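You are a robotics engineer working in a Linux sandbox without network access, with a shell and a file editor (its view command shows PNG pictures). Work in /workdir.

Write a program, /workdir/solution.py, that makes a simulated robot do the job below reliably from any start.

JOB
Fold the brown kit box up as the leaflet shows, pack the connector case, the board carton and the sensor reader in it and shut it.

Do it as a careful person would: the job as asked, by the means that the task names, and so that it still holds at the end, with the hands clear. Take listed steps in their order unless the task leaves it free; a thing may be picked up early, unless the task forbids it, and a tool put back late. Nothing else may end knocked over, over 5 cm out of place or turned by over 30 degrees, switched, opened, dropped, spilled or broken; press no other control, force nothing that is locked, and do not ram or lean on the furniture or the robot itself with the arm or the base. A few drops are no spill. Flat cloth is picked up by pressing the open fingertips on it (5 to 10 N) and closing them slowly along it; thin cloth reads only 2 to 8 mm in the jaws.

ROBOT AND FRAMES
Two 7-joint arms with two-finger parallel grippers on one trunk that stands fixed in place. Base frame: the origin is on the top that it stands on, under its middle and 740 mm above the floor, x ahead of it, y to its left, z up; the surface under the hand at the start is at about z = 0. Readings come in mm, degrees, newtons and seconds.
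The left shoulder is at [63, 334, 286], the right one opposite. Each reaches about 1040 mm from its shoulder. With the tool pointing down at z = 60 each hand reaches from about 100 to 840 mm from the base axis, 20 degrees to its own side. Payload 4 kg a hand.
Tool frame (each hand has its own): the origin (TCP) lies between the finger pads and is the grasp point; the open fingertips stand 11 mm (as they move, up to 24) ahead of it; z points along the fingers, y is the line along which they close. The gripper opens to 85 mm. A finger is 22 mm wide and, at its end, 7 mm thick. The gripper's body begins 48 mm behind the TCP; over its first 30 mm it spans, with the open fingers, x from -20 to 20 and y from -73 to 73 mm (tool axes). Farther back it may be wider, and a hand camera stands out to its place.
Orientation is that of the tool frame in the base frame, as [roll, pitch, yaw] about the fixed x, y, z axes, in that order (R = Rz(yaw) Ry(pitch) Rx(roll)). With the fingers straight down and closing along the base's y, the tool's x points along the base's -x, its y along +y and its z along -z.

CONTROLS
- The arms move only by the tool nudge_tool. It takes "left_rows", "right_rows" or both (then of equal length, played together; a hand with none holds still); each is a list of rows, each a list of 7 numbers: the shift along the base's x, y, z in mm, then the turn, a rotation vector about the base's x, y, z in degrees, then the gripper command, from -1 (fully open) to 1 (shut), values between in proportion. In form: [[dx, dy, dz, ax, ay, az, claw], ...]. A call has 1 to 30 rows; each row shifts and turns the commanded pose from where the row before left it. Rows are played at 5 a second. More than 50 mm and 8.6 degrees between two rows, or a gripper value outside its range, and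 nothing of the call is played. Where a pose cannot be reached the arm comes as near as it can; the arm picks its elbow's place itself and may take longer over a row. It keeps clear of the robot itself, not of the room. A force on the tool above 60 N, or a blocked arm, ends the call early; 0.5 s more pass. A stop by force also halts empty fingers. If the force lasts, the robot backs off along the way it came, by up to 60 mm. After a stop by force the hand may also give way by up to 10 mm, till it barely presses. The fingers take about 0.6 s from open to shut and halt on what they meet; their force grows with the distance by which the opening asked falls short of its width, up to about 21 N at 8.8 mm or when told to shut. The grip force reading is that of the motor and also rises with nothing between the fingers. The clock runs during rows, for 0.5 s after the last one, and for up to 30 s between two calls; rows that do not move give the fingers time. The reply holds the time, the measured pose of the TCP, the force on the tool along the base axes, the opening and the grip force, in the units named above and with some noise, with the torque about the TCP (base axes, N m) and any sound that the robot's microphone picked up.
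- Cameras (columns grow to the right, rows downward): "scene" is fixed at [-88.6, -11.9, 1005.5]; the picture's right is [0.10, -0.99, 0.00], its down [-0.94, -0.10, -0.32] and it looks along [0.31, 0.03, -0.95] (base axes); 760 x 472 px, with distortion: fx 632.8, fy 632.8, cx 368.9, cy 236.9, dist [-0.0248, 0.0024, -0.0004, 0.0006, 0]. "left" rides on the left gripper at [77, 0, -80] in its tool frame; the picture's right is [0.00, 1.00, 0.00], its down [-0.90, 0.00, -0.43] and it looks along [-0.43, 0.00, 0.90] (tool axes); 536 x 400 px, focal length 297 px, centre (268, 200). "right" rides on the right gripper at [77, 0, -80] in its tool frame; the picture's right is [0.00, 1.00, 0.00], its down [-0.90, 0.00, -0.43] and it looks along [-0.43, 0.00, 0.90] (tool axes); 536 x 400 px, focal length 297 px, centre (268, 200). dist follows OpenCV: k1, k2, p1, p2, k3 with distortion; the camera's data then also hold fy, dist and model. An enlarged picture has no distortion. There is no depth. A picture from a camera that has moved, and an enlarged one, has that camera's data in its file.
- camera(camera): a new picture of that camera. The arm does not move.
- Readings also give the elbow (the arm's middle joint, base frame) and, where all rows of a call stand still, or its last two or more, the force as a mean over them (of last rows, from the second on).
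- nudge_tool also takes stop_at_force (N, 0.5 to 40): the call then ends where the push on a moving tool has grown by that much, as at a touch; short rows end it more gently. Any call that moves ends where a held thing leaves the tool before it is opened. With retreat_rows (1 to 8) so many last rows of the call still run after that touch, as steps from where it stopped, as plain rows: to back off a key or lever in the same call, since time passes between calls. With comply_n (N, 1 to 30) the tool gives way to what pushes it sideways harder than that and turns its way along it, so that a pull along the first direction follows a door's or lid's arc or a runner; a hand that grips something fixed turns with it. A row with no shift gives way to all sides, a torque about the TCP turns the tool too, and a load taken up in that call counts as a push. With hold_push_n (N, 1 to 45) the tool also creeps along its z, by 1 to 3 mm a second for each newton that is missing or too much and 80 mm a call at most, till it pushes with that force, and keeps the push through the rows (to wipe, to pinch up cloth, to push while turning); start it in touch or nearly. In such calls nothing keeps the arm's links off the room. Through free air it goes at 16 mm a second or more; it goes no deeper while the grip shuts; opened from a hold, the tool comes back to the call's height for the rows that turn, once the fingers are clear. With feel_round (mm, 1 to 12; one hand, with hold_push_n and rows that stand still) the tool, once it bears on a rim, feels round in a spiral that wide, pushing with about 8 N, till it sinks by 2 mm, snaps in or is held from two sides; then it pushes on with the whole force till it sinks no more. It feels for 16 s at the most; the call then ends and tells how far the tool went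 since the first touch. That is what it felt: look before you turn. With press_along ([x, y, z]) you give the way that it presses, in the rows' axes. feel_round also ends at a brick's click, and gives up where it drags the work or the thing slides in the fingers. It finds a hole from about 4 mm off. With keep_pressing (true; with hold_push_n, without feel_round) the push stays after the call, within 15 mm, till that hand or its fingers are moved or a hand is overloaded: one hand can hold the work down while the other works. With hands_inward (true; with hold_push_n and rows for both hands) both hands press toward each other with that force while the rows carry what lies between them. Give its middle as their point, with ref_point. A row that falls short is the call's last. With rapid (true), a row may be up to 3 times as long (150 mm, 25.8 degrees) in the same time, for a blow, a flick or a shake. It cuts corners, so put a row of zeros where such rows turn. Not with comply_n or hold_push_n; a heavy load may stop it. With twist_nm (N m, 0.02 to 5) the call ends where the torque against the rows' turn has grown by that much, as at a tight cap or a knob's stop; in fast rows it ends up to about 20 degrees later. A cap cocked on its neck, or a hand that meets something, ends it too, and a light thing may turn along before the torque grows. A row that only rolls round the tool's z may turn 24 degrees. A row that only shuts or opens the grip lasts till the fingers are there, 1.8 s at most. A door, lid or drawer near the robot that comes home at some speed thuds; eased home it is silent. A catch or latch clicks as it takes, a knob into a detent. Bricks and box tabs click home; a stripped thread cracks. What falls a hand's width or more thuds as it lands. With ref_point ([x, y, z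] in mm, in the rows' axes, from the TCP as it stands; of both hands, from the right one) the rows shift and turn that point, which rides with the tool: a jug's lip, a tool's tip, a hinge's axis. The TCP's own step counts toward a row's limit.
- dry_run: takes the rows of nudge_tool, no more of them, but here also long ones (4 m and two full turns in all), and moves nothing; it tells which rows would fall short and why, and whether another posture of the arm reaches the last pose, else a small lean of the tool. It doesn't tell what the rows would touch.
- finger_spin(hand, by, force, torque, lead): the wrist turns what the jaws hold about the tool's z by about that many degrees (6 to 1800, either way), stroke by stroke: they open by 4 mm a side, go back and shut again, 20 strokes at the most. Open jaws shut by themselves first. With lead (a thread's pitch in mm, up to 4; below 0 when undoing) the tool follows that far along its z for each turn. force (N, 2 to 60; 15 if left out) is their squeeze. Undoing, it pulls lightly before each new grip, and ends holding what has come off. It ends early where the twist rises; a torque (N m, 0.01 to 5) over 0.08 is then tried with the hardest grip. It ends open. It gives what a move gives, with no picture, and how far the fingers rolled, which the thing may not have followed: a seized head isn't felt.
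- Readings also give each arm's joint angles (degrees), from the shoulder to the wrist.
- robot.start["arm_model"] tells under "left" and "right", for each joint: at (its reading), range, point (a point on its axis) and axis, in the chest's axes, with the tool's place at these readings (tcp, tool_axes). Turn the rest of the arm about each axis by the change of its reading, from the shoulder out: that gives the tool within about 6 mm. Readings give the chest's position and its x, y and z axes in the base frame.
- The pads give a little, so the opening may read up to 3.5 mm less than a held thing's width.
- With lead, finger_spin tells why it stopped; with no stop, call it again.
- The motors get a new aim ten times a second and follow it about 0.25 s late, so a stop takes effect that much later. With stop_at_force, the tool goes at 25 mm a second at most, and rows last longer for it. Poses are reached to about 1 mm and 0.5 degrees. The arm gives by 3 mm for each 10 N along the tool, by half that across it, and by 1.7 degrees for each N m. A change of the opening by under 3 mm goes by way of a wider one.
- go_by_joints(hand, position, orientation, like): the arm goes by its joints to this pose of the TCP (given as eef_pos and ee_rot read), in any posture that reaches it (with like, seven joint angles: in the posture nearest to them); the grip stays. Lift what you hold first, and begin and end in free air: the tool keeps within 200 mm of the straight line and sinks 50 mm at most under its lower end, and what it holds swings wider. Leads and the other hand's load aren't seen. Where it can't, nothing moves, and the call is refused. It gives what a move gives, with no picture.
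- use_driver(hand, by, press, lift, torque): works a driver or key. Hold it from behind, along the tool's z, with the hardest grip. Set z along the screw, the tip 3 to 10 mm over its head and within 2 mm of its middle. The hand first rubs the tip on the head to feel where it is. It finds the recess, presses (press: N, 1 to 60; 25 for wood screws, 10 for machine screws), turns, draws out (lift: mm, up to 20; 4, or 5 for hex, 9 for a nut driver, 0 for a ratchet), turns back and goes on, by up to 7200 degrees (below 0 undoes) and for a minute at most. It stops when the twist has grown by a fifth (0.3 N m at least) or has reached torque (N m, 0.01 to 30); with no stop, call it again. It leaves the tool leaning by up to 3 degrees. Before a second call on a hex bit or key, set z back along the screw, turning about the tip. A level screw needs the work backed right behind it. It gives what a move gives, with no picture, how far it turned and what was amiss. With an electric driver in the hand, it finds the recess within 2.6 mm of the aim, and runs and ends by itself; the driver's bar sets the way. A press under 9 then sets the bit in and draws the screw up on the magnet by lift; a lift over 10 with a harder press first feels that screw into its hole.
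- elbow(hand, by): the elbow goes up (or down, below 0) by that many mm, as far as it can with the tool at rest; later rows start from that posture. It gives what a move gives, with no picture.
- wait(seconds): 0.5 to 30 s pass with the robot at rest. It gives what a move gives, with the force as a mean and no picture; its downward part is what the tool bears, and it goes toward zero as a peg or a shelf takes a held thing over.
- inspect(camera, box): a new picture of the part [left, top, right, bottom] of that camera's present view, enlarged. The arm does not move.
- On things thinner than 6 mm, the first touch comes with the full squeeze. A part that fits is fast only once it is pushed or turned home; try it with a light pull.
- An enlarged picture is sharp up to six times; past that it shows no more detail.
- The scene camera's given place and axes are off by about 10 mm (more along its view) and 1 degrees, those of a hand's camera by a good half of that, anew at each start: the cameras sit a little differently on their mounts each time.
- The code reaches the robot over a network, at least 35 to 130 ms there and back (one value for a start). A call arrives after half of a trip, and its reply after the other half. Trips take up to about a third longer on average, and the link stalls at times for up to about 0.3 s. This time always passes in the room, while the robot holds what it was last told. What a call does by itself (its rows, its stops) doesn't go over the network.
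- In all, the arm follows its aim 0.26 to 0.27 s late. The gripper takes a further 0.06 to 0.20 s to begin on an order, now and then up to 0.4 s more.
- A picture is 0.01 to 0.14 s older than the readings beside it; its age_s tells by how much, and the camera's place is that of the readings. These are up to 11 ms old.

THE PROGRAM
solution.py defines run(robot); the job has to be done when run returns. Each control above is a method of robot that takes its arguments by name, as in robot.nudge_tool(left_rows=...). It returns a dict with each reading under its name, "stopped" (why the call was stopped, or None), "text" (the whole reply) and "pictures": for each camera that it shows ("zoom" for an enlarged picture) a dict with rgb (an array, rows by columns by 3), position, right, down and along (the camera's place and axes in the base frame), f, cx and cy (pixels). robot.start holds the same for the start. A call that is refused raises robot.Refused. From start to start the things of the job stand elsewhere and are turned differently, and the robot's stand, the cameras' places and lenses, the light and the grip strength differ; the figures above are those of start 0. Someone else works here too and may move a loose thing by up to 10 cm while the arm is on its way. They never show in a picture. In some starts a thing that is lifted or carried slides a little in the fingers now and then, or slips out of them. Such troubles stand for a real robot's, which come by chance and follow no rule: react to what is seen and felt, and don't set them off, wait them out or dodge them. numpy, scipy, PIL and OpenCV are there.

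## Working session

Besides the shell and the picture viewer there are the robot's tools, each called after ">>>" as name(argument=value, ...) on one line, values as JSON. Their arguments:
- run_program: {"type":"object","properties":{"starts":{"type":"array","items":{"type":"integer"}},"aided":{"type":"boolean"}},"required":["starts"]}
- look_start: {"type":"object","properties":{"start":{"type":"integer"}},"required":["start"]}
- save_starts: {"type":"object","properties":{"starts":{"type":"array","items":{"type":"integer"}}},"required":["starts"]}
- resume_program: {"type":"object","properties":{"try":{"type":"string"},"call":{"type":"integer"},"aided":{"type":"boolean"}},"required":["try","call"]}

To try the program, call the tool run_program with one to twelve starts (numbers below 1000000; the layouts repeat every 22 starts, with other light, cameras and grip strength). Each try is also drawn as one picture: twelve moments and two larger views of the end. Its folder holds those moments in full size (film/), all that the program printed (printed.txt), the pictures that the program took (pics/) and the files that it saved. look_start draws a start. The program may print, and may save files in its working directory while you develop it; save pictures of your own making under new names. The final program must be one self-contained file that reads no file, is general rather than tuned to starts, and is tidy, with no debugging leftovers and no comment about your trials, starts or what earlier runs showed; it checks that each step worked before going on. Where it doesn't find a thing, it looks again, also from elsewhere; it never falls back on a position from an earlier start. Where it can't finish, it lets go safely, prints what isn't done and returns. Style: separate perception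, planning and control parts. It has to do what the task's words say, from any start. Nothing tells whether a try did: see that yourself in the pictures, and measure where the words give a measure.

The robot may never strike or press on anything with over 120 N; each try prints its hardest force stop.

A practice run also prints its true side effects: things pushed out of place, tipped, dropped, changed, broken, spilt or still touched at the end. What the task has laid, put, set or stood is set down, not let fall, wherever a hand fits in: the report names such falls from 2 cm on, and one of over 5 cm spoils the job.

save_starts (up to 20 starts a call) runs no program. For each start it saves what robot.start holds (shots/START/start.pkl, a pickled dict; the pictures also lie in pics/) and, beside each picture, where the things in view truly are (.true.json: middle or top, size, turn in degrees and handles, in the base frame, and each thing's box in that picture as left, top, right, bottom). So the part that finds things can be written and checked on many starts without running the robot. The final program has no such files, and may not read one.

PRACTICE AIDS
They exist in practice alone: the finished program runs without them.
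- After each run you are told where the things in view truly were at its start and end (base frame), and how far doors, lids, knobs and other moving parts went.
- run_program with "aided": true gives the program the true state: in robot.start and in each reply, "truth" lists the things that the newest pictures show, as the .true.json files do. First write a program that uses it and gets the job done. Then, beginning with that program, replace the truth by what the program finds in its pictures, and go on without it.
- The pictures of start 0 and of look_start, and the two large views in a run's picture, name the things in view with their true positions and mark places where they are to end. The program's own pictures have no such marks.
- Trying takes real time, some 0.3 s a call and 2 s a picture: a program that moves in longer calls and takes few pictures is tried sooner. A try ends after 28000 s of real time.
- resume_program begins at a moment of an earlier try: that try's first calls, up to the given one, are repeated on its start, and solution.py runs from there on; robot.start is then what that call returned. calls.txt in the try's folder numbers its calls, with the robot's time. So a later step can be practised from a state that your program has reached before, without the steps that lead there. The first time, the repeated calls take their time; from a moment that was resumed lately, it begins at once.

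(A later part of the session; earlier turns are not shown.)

```bash
cd /workdir; grep -c leant runs/053_start*/log.txt; cat fake.py; sed -n 1,40p lay.py
```

```text
runs/053_start0/log.txt:0
runs/053_start1/log.txt:0
runs/053_start17/log.txt:0
runs/053_start6/log.txt:0
runs/053_start7/log.txt:3
runs/053_start9/log.txt:0
"""kinematic dry run: python3 fake.py LAYOUT..."""
import sys,pickle,json,numpy as np,os
from scipy.spatial.transform import Rotation
from lay import things
class Fake:
    class Refused(Exception): pass
    def __init__(s,n):
        st=pickle.load(open(f'/workdir/shots/{n}/start.pkl','rb')); s.T=things(n)
        for k in G['PANELS']:
            if k!='base': s.T[G['TN'][k]]={'name':G['TN'][k],'now':0.}
        s.arms={h:G['Arm'](st['arm_model'][h],np.array(st['chest position'])) for h in G['HANDS']}
        s.q={h:np.array(st[h+'_joint angles']) for h in s.arms}; s.t=0; s.end=float(os.environ.get('END',510 if n in(1,4,16,18) else 410))
        s.cmd={h:G['Pose'](*s.arms[h].forward(s.q[h])[:2],85.) for h in s.arms}
        s.start=dict(st,truth=list(s.T.values()))
    def reply(s):
        r={'time':s.t,'stopped':None,'text':'','pictures':{},'truth':list(s.T.values())}
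        fr=sys._getframe(); names={}
        while fr: names[fr.f_code.co_name]=fr.f_locals; fr=fr.f_back
        for h,c in s.cmd.items():
            F=np.zeros(3); p=c.p; w=c.w
            if 'crease' in names and 'engage' not in names and h==names['crease']['hand']: F=20*names['crease']['out']; p=p+(6*names['crease']['out'] if 'missing' not in names['crease'] else 0)
            if 'slide' in names and 'hover' not in names: F=names['slide']['self'].box.axes[:,0]*(6 if h=='right' else -6)
            if 'drag' in names and w<1 and 'hover' not in names and 'fly' not in names: w=9
            if 'move_item' in names and h==names['move_item']['grip'].hand: w=max(w,names['move_item']['grip'].width-1.5)
            r.update({h+'_eef_pos':p,h+'_ee_rot':Rotation.from_matrix(c.R).as_euler('xyz',degrees=True),h+'_width':w,h+'_ft_force':F,h+'_joint angles':s.q[h]})
        return r
    def nudge_tool(s,left_rows=None,right_rows=None,**k):
        for h,rows in(('left',left_rows),('right',right_rows)):
            for r in rows or []:
                assert np.linalg.norm(r[:3])<=50 and np.linalg.norm(r[3:6])<=8.6
                c=s.cmd[h]; s.cmd[h]=G['Pose'](c.p+r[:3],G['turn'](r[3:6])@c.R,(1-r[6])*42.5)
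                q=s.arms[h].follow(s.q[h],s.cmd[h],40)
                if q is not None: s.q[h]=q
        s.t+=0.65+0.2*len(left_rows or right_rows); return s.reply()
    def go_by_joints(s,hand,position,orientation,like):
        s.t+=1+np.abs(s.q[hand]-like).max()/20
        s.q[hand]=np.array(like); s.cmd[hand]=G['Pose'](np.array(position),Rotation.from_euler('xyz',orientation,degrees=True).as_matrix(),s.cmd[hand].w); return s.reply()
    def camera(s,**k): return s.reply()
    inspect=wait=camera
    def put(s,name,f): s.T[name].update(centre=[*f.centre[:2],2],yaw=f.yaw)
    def moved(s,stages):
        n=min(G['ITEMS'],key=lambda n:np.linalg.norm(np.array(s.T[n]['centre'][:2])-stages[0].frame.centre[:2])); s.put(n,stages[-1].frame)
    def effect(s,m,a,job):
        n=m.__name__; A={}
        if n=='slide': s.put('brown kit box',a[0].frames[-1])
        if n=='drag': s.put('brown kit box',a[0])
        if n=='crease': A={a[1]:50 if a[1]=='flap' else 88}
        if n=='ear': A={a[1]:83,a[1].split()[0]+' side':79}
        if n=='stand': A={a[1]:88}
        if n=='roll_front': A={'front wall':90,'wall top':85,'inner wall':95}
        if n=='back_wall': A={'back wall':41,'lid':3}
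        if n=='shut': A={'back wall':87,'lid':91,'flap':86}
        for k,v in A.items(): s.T[G['TN'][k]]['now']=v
for n in sys.argv[1:]:
    print('=====',n); G={}; exec(compile(open('/tmp/dry.py').read(),'dry.py','exec'),G)
    G['run'](Fake(int(n)))
import json,numpy as np,cv2
def things(n):
    T={}
    for c in('scene','left','right'):
        for t in json.load(open(f'/workdir/shots/{n}/pics/000_{c}.true.json'))['things']: T[t['name']]=t
    return T
half=[(0,-141.5),(70,-138.5),(73,-103),(76.5,-56),(79.5,-102),(103,-102),(114,-78),(115.5,-53),(115.5,53),(114,78),(103,98),(79.5,98),(76.5,57),(72,100),(95,115),(102,133),(102,181),(72,192),(66,199),(55,228.5),(0,228.5)]
OUT=np.array(half+[(-u,v) for u,v in half[::-1]])
def rot(a): a=np.radians(a); return np.array([[np.cos(a),-np.sin(a)],[np.sin(a),np.cos(a)]])
def P(p): p=np.atleast_2d(p); return np.round(np.c_[(560-p[:,1]),(560-p[:,0])]*0.33).astype(np.int32)
if __name__=='__main__':
  tiles=[]
  for n in range(22):
    T=things(n); im=np.full((235,370,3),255,np.uint8)
    b=T['brown kit box']; cv2.fillPoly(im,[P(OUT@rot(b['yaw']).T+b['centre'][:2])],(120,170,210))
    cv2.polylines(im,[P(OUT+(232,-30))],True,(150,150,150))
    s=''
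    for name,col,sz in(('connector case',(255,0,0),None),('board carton',(0,160,0),None),('sensor reader',(0,0,220),None)):
        if name not in T: s+=' no '+name; continue
        t=T[name]; a,c=np.array(t['size'][:2])/2
        cv2.fillPoly(im,[P(np.array([(a,c),(a,-c),(-a,-c),(-a,c)])@rot(t['yaw']).T+t['centre'][:2])],col); s+=' | %s %s y%d'%(name[:4],np.round(t['centre'][:2]).astype(int),t['yaw'])
    t=T['box leaflet']; aw=rot(t['yaw']+90)[:,0]; f=np.array(t['centre'][:2])-96.5*aw; e=np.array([-aw[1],aw[0]])
    cv2.polylines(im,[P([f-215*e,f+215*e])],False,(0,0,0),2)
    for c,r in(((0,0),45),((63,334),50),((63,-334),50)): cv2.circle(im,tuple(map(int,P(c)[0])),int(r*.33),(90,90,90),-1)
    cv2.putText(im,str(n),(4,16),0,.55,(0,0,0),1); cv2.rectangle(im,(0,0),(369,234),(0,0,0))
    tiles.append(im); print(n,np.round(b['centre'][:2]),b['yaw'],s,[k for k in T if 'brown' not in k and k not in('connector case','board carton','sensor reader','box leaflet')])
  tiles+=[tiles[0]*0]*2
  cv2.imwrite('v/a.png',np.vstack([np.hstack(tiles[i:i+4]) for i in range(0,24,4)]))
  print(T['connector case'],T['board carton'],T['sensor reader'],T['box leaflet'])
```

```bash
cd /workdir && wc -l fin/*.py && cat fin/a_geom.py
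```

```text
  174 fin/a_geom.py
  452 fin/b_see.py
  238 fin/c_arm.py
  199 fin/d_plan.py
  132 fin/e_rig.py
  325 fin/f_skills.py
  197 fin/g_job.py
   77 fin/x_dev.py
   12 fin/y_aided.py
 1806 total
"""Fold the brown kit box, pack the connector case, the board carton and the sensor reader, and shut it.

Parts: geometry, perception, planning, control, and the job made of them.  Lengths are in mm, angles in degrees.
"""
import itertools
import re
from collections import namedtuple

import cv2
import numpy as np
from scipy.optimize import least_squares
from scipy.spatial.transform import Rotation

# --------------------------------------------------------------------------
# Geometry
# --------------------------------------------------------------------------

HANDS = LEFT, RIGHT = "left", "right"
UP = np.array([0.0, 0.0, 1.0])
PAD_HALF_WIDTH, PAD_THICKNESS, FULL_OPENING, MAX_ROWS = 11.0, 6.5, 85.0, 30

Pose = namedtuple("Pose", "p R w")  # TCP, tool axes, opening


class Fault(Exception):
    """A step did not go as planned."""


def unit(v):
    v = np.asarray(v, float)
    return v / np.linalg.norm(v, axis=-1, keepdims=True)


def polar(radius, degrees):
    return radius * np.cos(np.radians(degrees)), radius * np.sin(np.radians(degrees))


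def heading(degrees):
    return np.array([*polar(1.0, degrees), 0.0])


def azimuth(v):
    return float(np.degrees(np.arctan2(v[1], v[0])))


def wrap(degrees, period=360.0):
    return (degrees + period / 2) % period - period / 2


def turn(rotation_vector):
    """Matrix of a rotation vector."""
    return cv2.Rodrigues(np.radians(np.asarray(rotation_vector, float)))[0]


def turn_vector(R):
    return Rotation.from_matrix(R).as_rotvec(degrees=True)


def other(hand):
    return LEFT if hand == RIGHT else RIGHT


def tool_axes(cam, lean=(0.0, 0.0)):
    """Fingers down, camera side toward azimuth cam, wrist leaning by the level vector lean."""
    x = heading(cam)
    return turn([-lean[1], lean[0], 0.0]) @ np.column_stack([x, np.cross(-UP, x), -UP])


def cam_and_lean(R):
    """The inverse of tool_axes."""
    back = -R[:, 2]
    flat = np.hypot(back[0], back[1])
    lean = back[:2] * (np.degrees(np.arctan2(flat, back[2])) / max(flat, 1e-9))
    return azimuth(turn([lean[1], -lean[0], 0.0]) @ R[:, 0]), lean


def finger_length(opening):
    """How far the fingertips stand ahead of the TCP."""
    return float(np.interp(opening, [0, 10, 20, 30, 42, 55, 65, 75, 85],
                           [24, 24, 23.7, 23, 21.7, 19.6, 17.3, 14.5, 11]))


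def tip_pose(point, R, w=0.0, offset=0.0):
    """The fingertips' middle (plus offset along tool y) over point, their lowest corner at its height."""
    p = np.asarray(point, float) - R @ [0.0, offset, finger_length(w)]
    drop = PAD_HALF_WIDTH * abs(R[2, 0]) + (w / 2 + PAD_THICKNESS) * abs(R[2, 1]) - finger_length(w) * R[2, 2]
    return Pose(np.array([p[0], p[1], point[2] + drop]), R, w)


def raised(pose, by):
    return pose._replace(p=pose.p + by * UP)


class Frame:
    """Level axes u, v of a thing on the bench; yaw is the azimuth of u."""

    def __init__(self, x, y, yaw):
        self.centre, self.yaw = np.array([x, y, 0.0]), float(yaw)
        self.axes = np.column_stack([heading(yaw), heading(yaw + 90), UP])

    def world(self, points):
        return self.centre + np.asarray(points, float) @ self.axes.T

    def local(self, points):
        return (np.asarray(points, float) - self.centre) @ self.axes

    def place(self, pose):
        """A pose given in these axes, in the base frame."""
        return Pose(self.world(pose.p), self.axes @ pose.R, pose.w)

    def tip(self, point, cam, lean=(0.0, 0.0), w=0.0):
        return self.place(tip_pose(point, tool_axes(cam, lean), w))

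    def toward(self, goal, t):
        centre = self.centre + t * (goal.centre - self.centre)
        return Frame(centre[0], centre[1], self.yaw + t * wrap(goal.yaw - self.yaw))

    def apart(self, frame, radius):
        """How far a point at that radius may lie from its place in the other frame."""
        return np.linalg.norm(self.centre - frame.centre) + radius * np.radians(abs(wrap(self.yaw - frame.yaw)))


# The blank, with v toward the lid.  It is worked with u pointing away from the robot, hence "far" and "near".
CARD, CREASE_Z = 3.0, 1.5
BASE_U, BASE_V, SIDE_V, WALL, LID_U, LID_V = 76.5, 56.6, 53.3, 39.0, 72.0, 198.7
SIDES = {"far": 1, "near": -1}
ENDS = {"back": 1, "front": -1}

Panel = namedtuple("Panel", "parent hinge out outline")  # out: azimuth from the hinge to the free edge


def mirrored(half):
    return half + [(-u, v) for u, v in half[::-1]]


def blank_panels():
    panels = {
        "base": Panel(None, None, None, mirrored([(BASE_U, -BASE_V), (BASE_U, BASE_V)])),
        "front wall": Panel("base", (0, -BASE_V), -90, mirrored([(76.5, -BASE_V), (76.5, -96)])),
        "wall top": Panel("front wall", (0, -96), -90, mirrored([(73.3, -96), (73.3, -103)])),
        "inner wall": Panel("wall top", (0, -103), -90, mirrored([(73.3, -103), (70.3, -138.3)])),
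        "back wall": Panel("base", (0, BASE_V), 90, mirrored([(76.5, BASE_V), (76.5, 95.6)])),
        "lid": Panel("back wall", (0, 95.6), 90, mirrored([(72.7, 95.6), (72.7, 199.5)])),
        "flap": Panel("lid", (0, LID_V), 90, mirrored([(67, LID_V), (55.6, 229.7)]))}
    for side, s in SIDES.items():
        def flipped(outline):
            return [(s * u, v) for u, v in outline]
        panels[f"{side} side"] = Panel("base", (s * BASE_U, 0), 90 - 90 * s, flipped(
            [(BASE_U, -SIDE_V), (115.5, -SIDE_V), (115.5, SIDE_V), (BASE_U, SIDE_V)]))
        panels[f"{side} wing"] = Panel("lid", (s * LID_U, 0), 90 - 90 * s, flipped(
            [(LID_U, 101), (84, 107.8), (95, 119.8), (102.7, 138.5), (102.7, 180.9), (LID_U, 192.1)]))
        for end, t in ENDS.items():
            reach = 99.7 if t > 0 else 102.7
            panels[f"{side} {end} ear"] = Panel(f"{side} side", (0, t * SIDE_V), 90 * t, flipped(
                [(79.5, t * SIDE_V), (113.6, t * SIDE_V), (113.6, t * (reach - 20)), (103, t * reach), (79.5, t * reach)]))
    return panels


PANELS = blank_panels()
BLANK_CORNERS = np.array([(u, v, 0.0) for panel in PANELS.values() for u, v in panel.outline])


def placements(frame, angles):
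    """Rotation and shift that take each panel from the flat blank to its place."""
    placed = {"base": (frame.axes, frame.centre)}
    for name, panel in list(PANELS.items())[1:]:
        R, t = placed[panel.parent]
        fold, hinge = turn(heading(panel.out - 90) * angles[name]), np.array([*panel.hinge, CREASE_Z])
        placed[name] = R @ fold, t + R @ (hinge - fold @ hinge)
    return placed


ITEM_HEIGHT = 17.0
ITEMS = {"connector case": (32.0, 70.0), "board carton": (48.0, 62.0), "sensor reader": (28.0, 66.0)}
```

```bash
cd /workdir && cat fin/b_see.py
```

```text
# --------------------------------------------------------------------------
# Perception
# --------------------------------------------------------------------------

BENCH = (-60.0, 400.0, -480.0, 560.0)  # where the things may lie: x from, x to, y from, y to
CARD_TINT = 0.3  # by how much log(red / blue) of card exceeds that of the bench
MOUNT_DOUBT = np.array([5.0, 5.0, 10.0, 0.7, 0.7, 0.7])  # of a camera's place and axes


class View:
    """One picture of a hand's camera, with the robot's body as spheres at that moment."""

    def __init__(self, hand, picture, body):
        self.hand = hand
        self.rgb = cv2.GaussianBlur(np.asarray(picture["rgb"], np.float32), (0, 0), 0.7) + 2
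        self.given = (np.array(picture["position"], float),
                      np.array([picture["right"], picture["down"], picture["along"]], float))
        self.f, self.middle = float(picture["f"]), np.array([picture["cx"], picture["cy"]], float)
        self.size = np.array(self.rgb.shape[1::-1])
        self.mount(np.zeros(6))
        self.body = body[np.linalg.norm(body[:, :3] - self.position, axis=1) > body[:, 3] + 12]

    def balance(self, bench_colour):
        """Scale the colours so that the bench is grey."""
        self.rgb = self.rgb / np.float32(bench_colour)
        self.logs = np.log(self.rgb + 6)

    def mount(self, correction):
        position, axes = self.given
        self.position, self.axes = position + correction[:3] @ axes, turn(correction[3:]) @ axes

    def project(self, points):
        local = (points - self.position) @ self.axes.T
        return self.middle + self.f * local[..., :2] / np.maximum(local[..., 2:], 1.0)

    def rays(self, pixels):
        flat = (pixels - self.middle) / self.f
        return unit(np.concatenate([flat, np.ones_like(flat[..., :1])], axis=-1) @ self.axes)

    def at_height(self, pixels, z):
        rays = self.rays(pixels)
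        return self.position + rays * (z - self.position[2]) / np.minimum(rays[..., 2:], -1e-3)

    def sample(self, image, pixels):
        where = (pixels.reshape(len(pixels), -1, 2) - 0.5).astype(np.float32)
        values = cv2.remap(image, where, None, cv2.INTER_LINEAR, borderMode=cv2.BORDER_REPLICATE)
        return values.reshape(pixels.shape[:-1] + image.shape[2:])

    def shows(self, points, border=4):
        """Which points lie in the picture and not behind the robot."""
        pixels = self.project(points)
        inside = ((pixels > border) & (pixels < self.size - border)).all(axis=1)
        offsets = points[inside] - self.position
        distance = np.linalg.norm(offsets, axis=1, keepdims=True)
        centres = self.body[:, :3] - self.position
        along = offsets / distance @ centres.T
        hidden = (along > 0) & (along < distance) & ((centres ** 2).sum(axis=1) - along ** 2 < self.body[:, 3] ** 2)
        inside[inside] = ~hidden.any(axis=1)
        return inside

    def from_above(self, image, grid):
        """The image at a grid of points, and where it tells anything."""
        return self.sample(image, self.project(grid)), self.shows(grid.reshape(-1, 3)).reshape(grid.shape[:2])


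def bench_grid(step, z):
    x, y = np.meshgrid(np.arange(*BENCH[:2], step), np.arange(*BENCH[2:], step), indexing="ij")
    return np.dstack([x, y, np.full_like(x, z)])


def bench_colour(views):
    """The colour, with blue at 1, of what covers most of the bench's middle and is less red than card."""
    grid = bench_grid(10.0, 0.0)[12:-3, 15:-14]
    colours = np.vstack([colour[shown] for colour, shown in (view.from_above(view.rgb, grid) for view in views)])
    colours = colours / colours[:, 2:]
    low, high = np.percentile(colours[:, 0], [25, 45])
    return np.median(colours[(colours[:, 0] >= low) & (colours[:, 0] <= high)], axis=0)


def redness(rgb):
    """0 for the bench, 1 for card."""
    return np.log(rgb[..., 0] / rgb[..., 2]) / CARD_TINT


class Prism:
    """A convex outline with a height: its bounding planes, and points along its edges with their direction."""

    def __init__(self, outline, height, spacing):
        corners = np.array([(u, v, 0.0) for u, v in outline])
        self.height = height
        points, directions, planes = [], [], [(0, 0, -1, 0), (0, 0, 1, height)]
        for a, b in zip(corners, np.roll(corners, -1, axis=0)):
            count = int(np.linalg.norm(b - a) / spacing)
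            points += list(np.linspace(a, b, 2 * count + 1)[1::2])
            directions += [unit(b - a)] * count
            normal = np.cross(unit(b - a), UP)
            normal *= np.sign(normal @ (a - corners.mean(axis=0)))
            planes.append((*normal, normal @ a))
        self.planes = np.array(planes, float)
        self.points = np.vstack([points, points + height * UP])
        self.directions = np.vstack([directions, directions])

    def hit(self, placement, origin, rays):
        """How far along each ray it is met; infinite where it is not."""
        R, t = placement
        room = self.planes[:, 3] - self.planes[:, :3] @ ((origin - t) @ R)
        rate = rays @ R @ self.planes[:, :3].T
        at = room / np.where(np.abs(rate) < 1e-9, 1e-9, rate)
        enter, leave = np.where(rate < 0, at, -np.inf).max(axis=1), np.where(rate >= 0, at, np.inf).min(axis=1)
        return np.where((enter < leave) & (leave > 0), enter, np.inf)


PRISMS = {name: Prism(panel.outline, CARD, 5.0) for name, panel in PANELS.items()}


def crease_at(name, point):
    """The panel whose crease runs through a point of this one's edge; None where that edge is cut."""
    for each, panel in PANELS.items():
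        if panel.parent and name in (each, panel.parent) and abs((point[:2] - panel.hinge) @ heading(panel.out)[:2]) < 1:
            return each
    return None


EDGE_CREASES = [crease_at(name, point) for name, prism in PRISMS.items() for point in prism.points]


def edge_normals(view, points, directions):
    """Pixels of points on edges, and the edges' normals in the picture."""
    pixels = view.project(points)
    return pixels, unit((view.project(points + directions) - pixels)[:, ::-1] * [1, -1] + 1e-9)


def edge_contrast(view, pixels, normals):
    """From 0 for no edge to 1 for a clear one."""
    across = view.sample(view.logs, pixels + 1.2 * normals) - view.sample(view.logs, pixels - 1.2 * normals)
    return np.tanh(np.abs(across).sum(axis=-1) / 0.6)


class Shape:
    """The box in one state: the points along its edges and what a ray meets of it."""

    def __init__(self, frame, angles):
        self.angles, self.placed = angles, placements(frame, angles)
        parts = [(prism, *self.placed[name]) for name, prism in PRISMS.items()]
        self.points = np.vstack([prism.points @ R.T + t for prism, R, t in parts])
        self.directions = np.vstack([prism.directions @ R.T for prism, R, _ in parts])

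    def depth(self, view, pixels):
        rays = view.rays(pixels)
        return np.min([prism.hit(self.placed[name], view.position, rays) for name, prism in PRISMS.items()], axis=0)

    def bares(self, view, points):
        """Which points are hidden neither by the robot nor by the card."""
        shown = view.shows(points)
        distance = np.linalg.norm(points[shown] - view.position, axis=1)
        shown[shown] = self.depth(view, view.project(points[shown])) > distance - 0.7
        return shown

    def agreement(self, views):
        """The edges that the pictures show where they should, less those that they do not; creases count by their bend."""
        weights = np.array([min(abs(self.angles[name]) / 180, 0.3) if name else 1.0 for name in EDGE_CREASES])
        total = 0.0
        for view in views:
            seen = self.bares(view, self.points)
            if seen.any():
                total += weights[seen] @ (edge_contrast(view, *edge_normals(view, self.points[seen], self.directions[seen])) - 0.45)
        return total

    def silhouette(self, view):
        """Indices, pixels and outward normals of the edge points that stand out against the bench."""
        index = np.flatnonzero(view.shows(self.points))
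        pixels, normals = edge_normals(view, self.points[index], self.directions[index])
        free = [np.isinf(self.depth(view, pixels + 0.05 * sign * normals)) for sign in (1, -1)]
        normals[free[1]] *= -1
        keep = free[0] != free[1]
        for distance in (2.5, 5.0):
            keep &= np.isinf(self.depth(view, pixels + distance * normals))
        return index[keep], pixels[keep], normals[keep]


def profiles(view, image, pixels, normals, reach):
    """The image along each normal in half pixels, averaged across it, and those offsets."""
    offsets = np.arange(-reach, reach + 0.25, 0.5)
    lines = pixels[:, None] + offsets[:, None] * normals[:, None]
    across = normals[:, None, ::-1] * [1, -1]
    return np.mean([view.sample(image, lines + k * across) for k in (-1.5, 0, 1.5)], axis=0), offsets


def card_edges(view, pixels, normals, reach):
    """How far along each normal the card gives way to the bench, and whether it does so clearly."""
    colour, offsets = profiles(view, view.rgb, pixels, normals, reach + 3)
    brown, red = colour[..., 0] - colour[..., 2], redness(colour)
    drop = brown[:, 4:-8] - brown[:, 8:-4]
    step = (red[:, :-12] > 0.55) & (red[:, 12:] < 0.45)
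    offsets = offsets[6:-6]
    score = np.where(step, drop, 0) * np.exp(-(offsets / (1.5 * reach)) ** 2)
    rows, k = np.arange(len(pixels)), score[:, 1:-1].argmax(axis=1) + 1
    before, peak, after = drop[rows, k - 1], drop[rows, k], drop[rows, k + 1]
    fine = np.clip(0.5 * (after - before) / np.maximum(2 * peak - before - after, 1e-3), -1, 1)
    return offsets[k] + 0.5 * fine, score[rows, k] > 0


def search_box(views, angles):
    """The place where the box's plan covers the most card and the least bench."""
    step, half = 4.0, 62
    grid = bench_grid(step, CARD)
    votes, counts = np.zeros(grid.shape[:2]), np.zeros(grid.shape[:2])
    for view in views:
        colour, shown = view.from_above(view.rgb, grid)
        votes += shown * np.clip(4 * redness(colour) - 2, -1, 1)
        counts += shown
    card = (votes / np.maximum(counts, 1)).astype(np.float32)
    best = -np.inf, None
    for yaw in range(-180, 180, 3):
        plan = np.zeros((2 * half + 1, 2 * half + 1), np.float32)
        for name, (R, t) in placements(Frame(0, 0, yaw), angles).items():
            corners = np.array([(u, v, CREASE_Z) for u, v in PANELS[name].outline]) @ R.T + t
            cv2.fillConvexPoly(plan, np.int32((corners[:, 1::-1] / step + half) * 16), 1.0, shift=4)
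        score = cv2.filter2D(card, -1, plan, borderType=cv2.BORDER_CONSTANT)
        i, j = np.unravel_index(score.argmax(), score.shape)
        if score[i, j] > best[0]:
            best = score[i, j], Frame(*grid[i, j, :2], yaw)
    return best[1]


Fit = namedtuple("Fit", "frame found support")  # how many points of the silhouette are where they should be, and what share


def fit_box(views, mounts, frame, angles, reaches, calibrate=False):
    """Move the box and, if asked, the cameras till its silhouettes lie on card edges."""
    x = prior = np.r_[frame.centre[:2], frame.yaw]
    spread, own = np.array([30.0, 30.0, 10.0]), Shape(Frame(0, 0, 0), angles).points
    if calibrate:
        x, prior, spread = np.r_[x, mounts[LEFT], mounts[RIGHT]], np.r_[x, np.zeros(12)], np.r_[spread, MOUNT_DOUBT, MOUNT_DOUBT]

    def state(x):
        if calibrate:
            mounts.update({LEFT: x[3:9].copy(), RIGHT: x[9:].copy()})
        for view in views:
            view.mount(mounts[view.hand])
        return Frame(*x[:3])

    def misses(x, matches):
        points = state(x).world(own)
        return np.concatenate([((view.project(points[index]) - found) * normals).sum(axis=1)
                               for view, index, found, normals in matches])

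    def cost(x, matches, scale):
        miss = misses(x, matches)
        return np.r_[0.5 * np.sign(miss) * scale * np.sqrt(np.log1p((miss / scale) ** 2)), (x - prior) / spread]

    for reach in reaches:
        shape, matches, total = Shape(state(x), angles), [], 0
        for view in views:
            index, pixels, normals = shape.silhouette(view)
            if len(index):
                offsets, clear = card_edges(view, pixels, normals, reach)
                matches.append((view, index[clear], (pixels + offsets[:, None] * normals)[clear], normals[clear]))
                total += len(index)
        if sum(len(match[1]) for match in matches) < 10:
            return Fit(frame, 0, float(total < 25))
        x = least_squares(cost, x, x_scale=spread, max_nfev=6, args=(matches, max(0.6, reach / 5))).x
    found = int((np.abs(misses(x, matches)) < 2.5).sum())
    return Fit(state(x), found, found / total)


def fit_angles(views, frame, seeds, names):
    """From the best of some guesses, turn these panels in turn to where the pictures bear them out best."""
    def merit(angles):
        doubt = min(sum(min(abs(angles[name] - seed[name]), 25) for name in names) for seed in seeds)
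        return Shape(frame, angles).agreement(views) - 0.25 * doubt
    best = max(seeds, key=merit)
    for step in (5, 2):
        for name in names:
            lowest = -60 if name.endswith(" ear") else 0
            choices = range(lowest, 106, step) if step > 2 else best[name] + np.arange(-4, 5, step)
            best = max([best] + [{**best, name: float(angle)} for angle in choices], key=merit)
    return best


def rectangle(width, length):
    return mirrored([(width / 2, -length / 2), (width / 2, length / 2)])


ITEM_PRISMS = {name: Prism(rectangle(*size), ITEM_HEIGHT, 4.0) for name, size in ITEMS.items()}
ITEM_HUES = {"connector case": (2, 0, 0.4), "board carton": (1, 0, 0.3), "sensor reader": (0, 1, 0.55)}  # channel, over, by


def item_marks(views, name):
    """Places that show the item's own colour, those that show most of it first."""
    channel, over, by = ITEM_HUES[name]
    marks = []
    for view in views:
        excess = view.logs[..., channel] - view.logs[..., over]
        mask = (excess > by) & (view.logs[..., channel] > view.logs[..., 3 - channel - over] + 0.05)
        _, _, stats, centres = cv2.connectedComponentsWithStats(mask.astype(np.uint8))
        places = view.at_height(centres[1:] + 0.5, ITEM_HEIGHT + CARD / 2)
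        areas = stats[1:, 4] * (np.linalg.norm(places - view.position, axis=1) / view.f) ** 2
        for place, area, shown in zip(places, areas, view.shows(places, 0)):
            if shown and 8 < area < 4000 and BENCH[0] < place[0] < BENCH[1] and BENCH[2] < place[1] < BENCH[3]:
                marks.append((place, area))
    groups = []
    while marks:
        first = max(marks, key=lambda mark: mark[1])[0]
        near = [mark for mark in marks if np.linalg.norm(mark[0] - first) < 50]
        marks = [mark for mark in marks if np.linalg.norm(mark[0] - first) >= 50]
        groups.append((np.average([place for place, _ in near], 0, [area for _, area in near]), sum(a for _, a in near)))
    return [place for place, _ in sorted(groups, key=lambda group: -group[1])]


def item_top(name, frame, floor):
    points = ITEM_PRISMS[name].points
    return frame.world(points[points[:, 2] > 0] + floor * UP)


def item_contrast(views, shape, name, placement, shifts):
    """For each shift of the item, the mean contrast along those of its edges that would be seen."""
    prism, (R, t) = ITEM_PRISMS[name], placement
    points, directions = prism.points @ R.T + t, prism.directions @ R.T
    total, weight = np.zeros(len(shifts)), 0.3 * len(points)
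    for view in views:
        pixels, normals = edge_normals(view, points, directions)
        free = [np.isinf(prism.hit(placement, view.position, view.rays(pixels + k * normals))) for k in (0.05, -0.05)]
        weights = np.where(free[0] != free[1], 1.0, 0.5 * (prism.points[:, 2] > 0)) * shape.bares(view, points + UP)
        used = weights > 0
        if used.any():
            total += edge_contrast(view, view.project(points[used] + shifts[:, None]), normals[used]) @ weights[used]
            weight += weights.sum()
    return total / weight


def fit_item(views, shape, name, near, floor):
    """The item's frame, with v along its length, and how clear its edges are."""
    best = -np.inf, Frame(near[0], near[1], 0.0)
    for reach, step, yaws in ((27.0, 1.5, np.arange(-90, 90, 4.0)), (2.0, 0.5, np.arange(-3, 3.5, 1.0))):
        steps = np.arange(-reach, reach + 0.1, step)
        shifts, around = np.array([(x, y, 0.0) for x in steps for y in steps]), best[1]
        for yaw in around.yaw + yaws:
            score = item_contrast(views, shape, name, (Frame(0, 0, yaw).axes, around.centre + floor * UP), shifts)
            if score.max() > best[0]:
                best = score.max(), Frame(*(around.centre + shifts[score.argmax()])[:2], yaw)
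    return best[::-1]


LEAFLET_LEAN, LEAFLET_HALF_WIDTH = 35.0, 210.0


def find_leaflet(views):
    """The frame of the leaflet's foot: the nearest long straight edge beyond the things; u points away from the robot."""
    depth, along = np.meshgrid(np.arange(355.0, 450.0), np.arange(-420.0, 480.0, 6.0), indexing="ij")
    found = []
    for yaw in np.arange(-16, 16.5, 1.0):
        grid = Frame(0, 0, yaw).world(np.dstack([depth, along, np.ones_like(depth)]))
        edges, counts = np.zeros(depth.shape), np.zeros(depth.shape)
        for view in views:
            logs, shown = view.sample(view.logs, view.project(grid)), view.shows(grid[30])
            step = np.abs(cv2.blur(logs[4:] - logs[:-4], (3, 1))).sum(axis=2)
            edges[2:-2] += np.tanh(step / 0.25) * shown
            counts += shown
        edges = np.where(counts > 0, edges / np.maximum(counts, 1), 0.35)
        score = cv2.blur(edges, (int(LEAFLET_HALF_WIDTH / 3), 1), borderType=cv2.BORDER_CONSTANT)
        i, j = np.unravel_index(score.argmax(), score.shape)
        found.append((score[i, j], Frame(*grid[i, j, :2], yaw)))
    return max(found, key=lambda entry: entry[0])[::-1]


def find_bench_end(views):
    """The y of the bench's left end, which is the first edge to run all the way beyond the left arm; or None."""
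    x, y = np.meshgrid(np.arange(150.0, 350.0, 8.0), np.arange(390.0, 640.0, 2.0), indexing="ij")
    strong = seen = 0
    for view in views:
        logs, shown = view.from_above(view.logs, np.dstack([x, y, np.zeros_like(x)]))
        both = shown[:, 3:] & shown[:, :-3]
        strong = strong + (both & (np.abs(logs[:, 3:] - logs[:, :-3]).sum(axis=2) > 0.3)).sum(axis=0)
        seen = seen + both.sum(axis=0)
    edges = np.flatnonzero(strong > 0.5 * seen + 2)
    return float(y[0, edges[0] + 3]) if len(edges) else None


class Sight:
    """What the pictures have told of the things."""

    def __init__(self):
        self.mounts, self.colours = {hand: np.zeros(6) for hand in HANDS}, {}
        self.box, self.angles, self.items = None, dict.fromkeys(PANELS, 0.0), dict.fromkeys(ITEMS)

    def adjusted(self, views):
        for view in views:
            if view.hand not in self.colours:
                self.colours[view.hand] = bench_colour([each for each in views if each.hand == view.hand])
            view.balance(self.colours[view.hand])
            view.mount(self.mounts[view.hand])
        return views

    def floor(self, point):
        return CARD if off_card(self.box, self.angles, point) < 0 else 0.0

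    def find_box(self, views, expected):
        """Search the whole bench for the box; the flat blank also shows how the cameras sit."""
        guesses = self.guesses(expected)
        flat = not any(angle for angles in guesses for angle in angles.values())
        fits = [fit_box(views, self.mounts, search_box(views, angles), angles, (16, 10, 5, 3, 3), flat) for angles in guesses]
        return self.follow_box(views, expected, max(fits, key=lambda fit: fit.found * fit.support).frame)

    def guesses(self, expected):
        """The box as it should be after a step, as it was before, and with a front wall that has sprung back."""
        steps = [{**REST[name], **{name: REST[name][name]}} for name in expected]
        after = {**self.angles, **{name: angle for step in steps for name, angle in step.items()}}
        return [after] + [self.angles] * bool(expected) + [{**self.angles, **SPRUNG[name]} for name in expected if name in SPRUNG]

    def follow_box(self, views, expected, near=None):
        """Measure the box near its known place, and the panels that were worked on; tell whether it is there."""
        guesses = self.guesses(expected)
        fit = max((fit_box(views, self.mounts, near or self.box, angles, (14, 8, 4, 3)) for angles in guesses),
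                  key=lambda fit: fit.found * fit.support)
        names = [name for name in PANELS if any(name in REST[each] for each in expected)]
        angles = fit_angles(views, fit.frame, guesses, names)
        fit = fit_box(views, self.mounts, fit.frame, angles, (4, 3))
        if fit.support < 0.65 or fit.found < 50:
            return False
        self.box, self.angles = fit.frame, angles
        return True

    def has_moved(self, views):
        fit = fit_box(views, self.mounts, self.box, self.angles, (8, 4))
        return fit.support < 0.5 or fit.found > 40 and fit.frame.apart(self.box, 100) > 6

    def follow_item(self, views, name):
        """Measure an item if it is in full view; forget its place if it is not seen there, or is glimpsed elsewhere."""
        shape, known = Shape(self.box, self.angles), self.items[name]

        def in_view(frame):
            return max(shape.bares(view, item_top(name, frame, self.floor(frame.centre))).mean() for view in views)
        for mark in item_marks(views, name)[:3]:
            showing = [view for view in views if view.shows(mark[None], 12)[0]]
            frame, contrast = fit_item(showing, shape, name, mark, self.floor(mark))
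            if contrast > 0.3 and in_view(frame) > 0.7:
                self.items[name] = frame
                return
            if known and np.linalg.norm((mark - known.centre)[:2]) < 40:
                return
        if known and in_view(known) > 0.7:
            self.items[name] = None


def off_card(frame, angles, point):
    """How far a point is from the plan of the panels that lie flat."""
    at = tuple(frame.local(point)[:2].tolist())
    flat = [name for name, (R, _) in placements(frame, angles).items() if R[2, 2] > 0.97]
    return min(-cv2.pointPolygonTest(np.float32(PANELS[name].outline), at, True) for name in flat)
```

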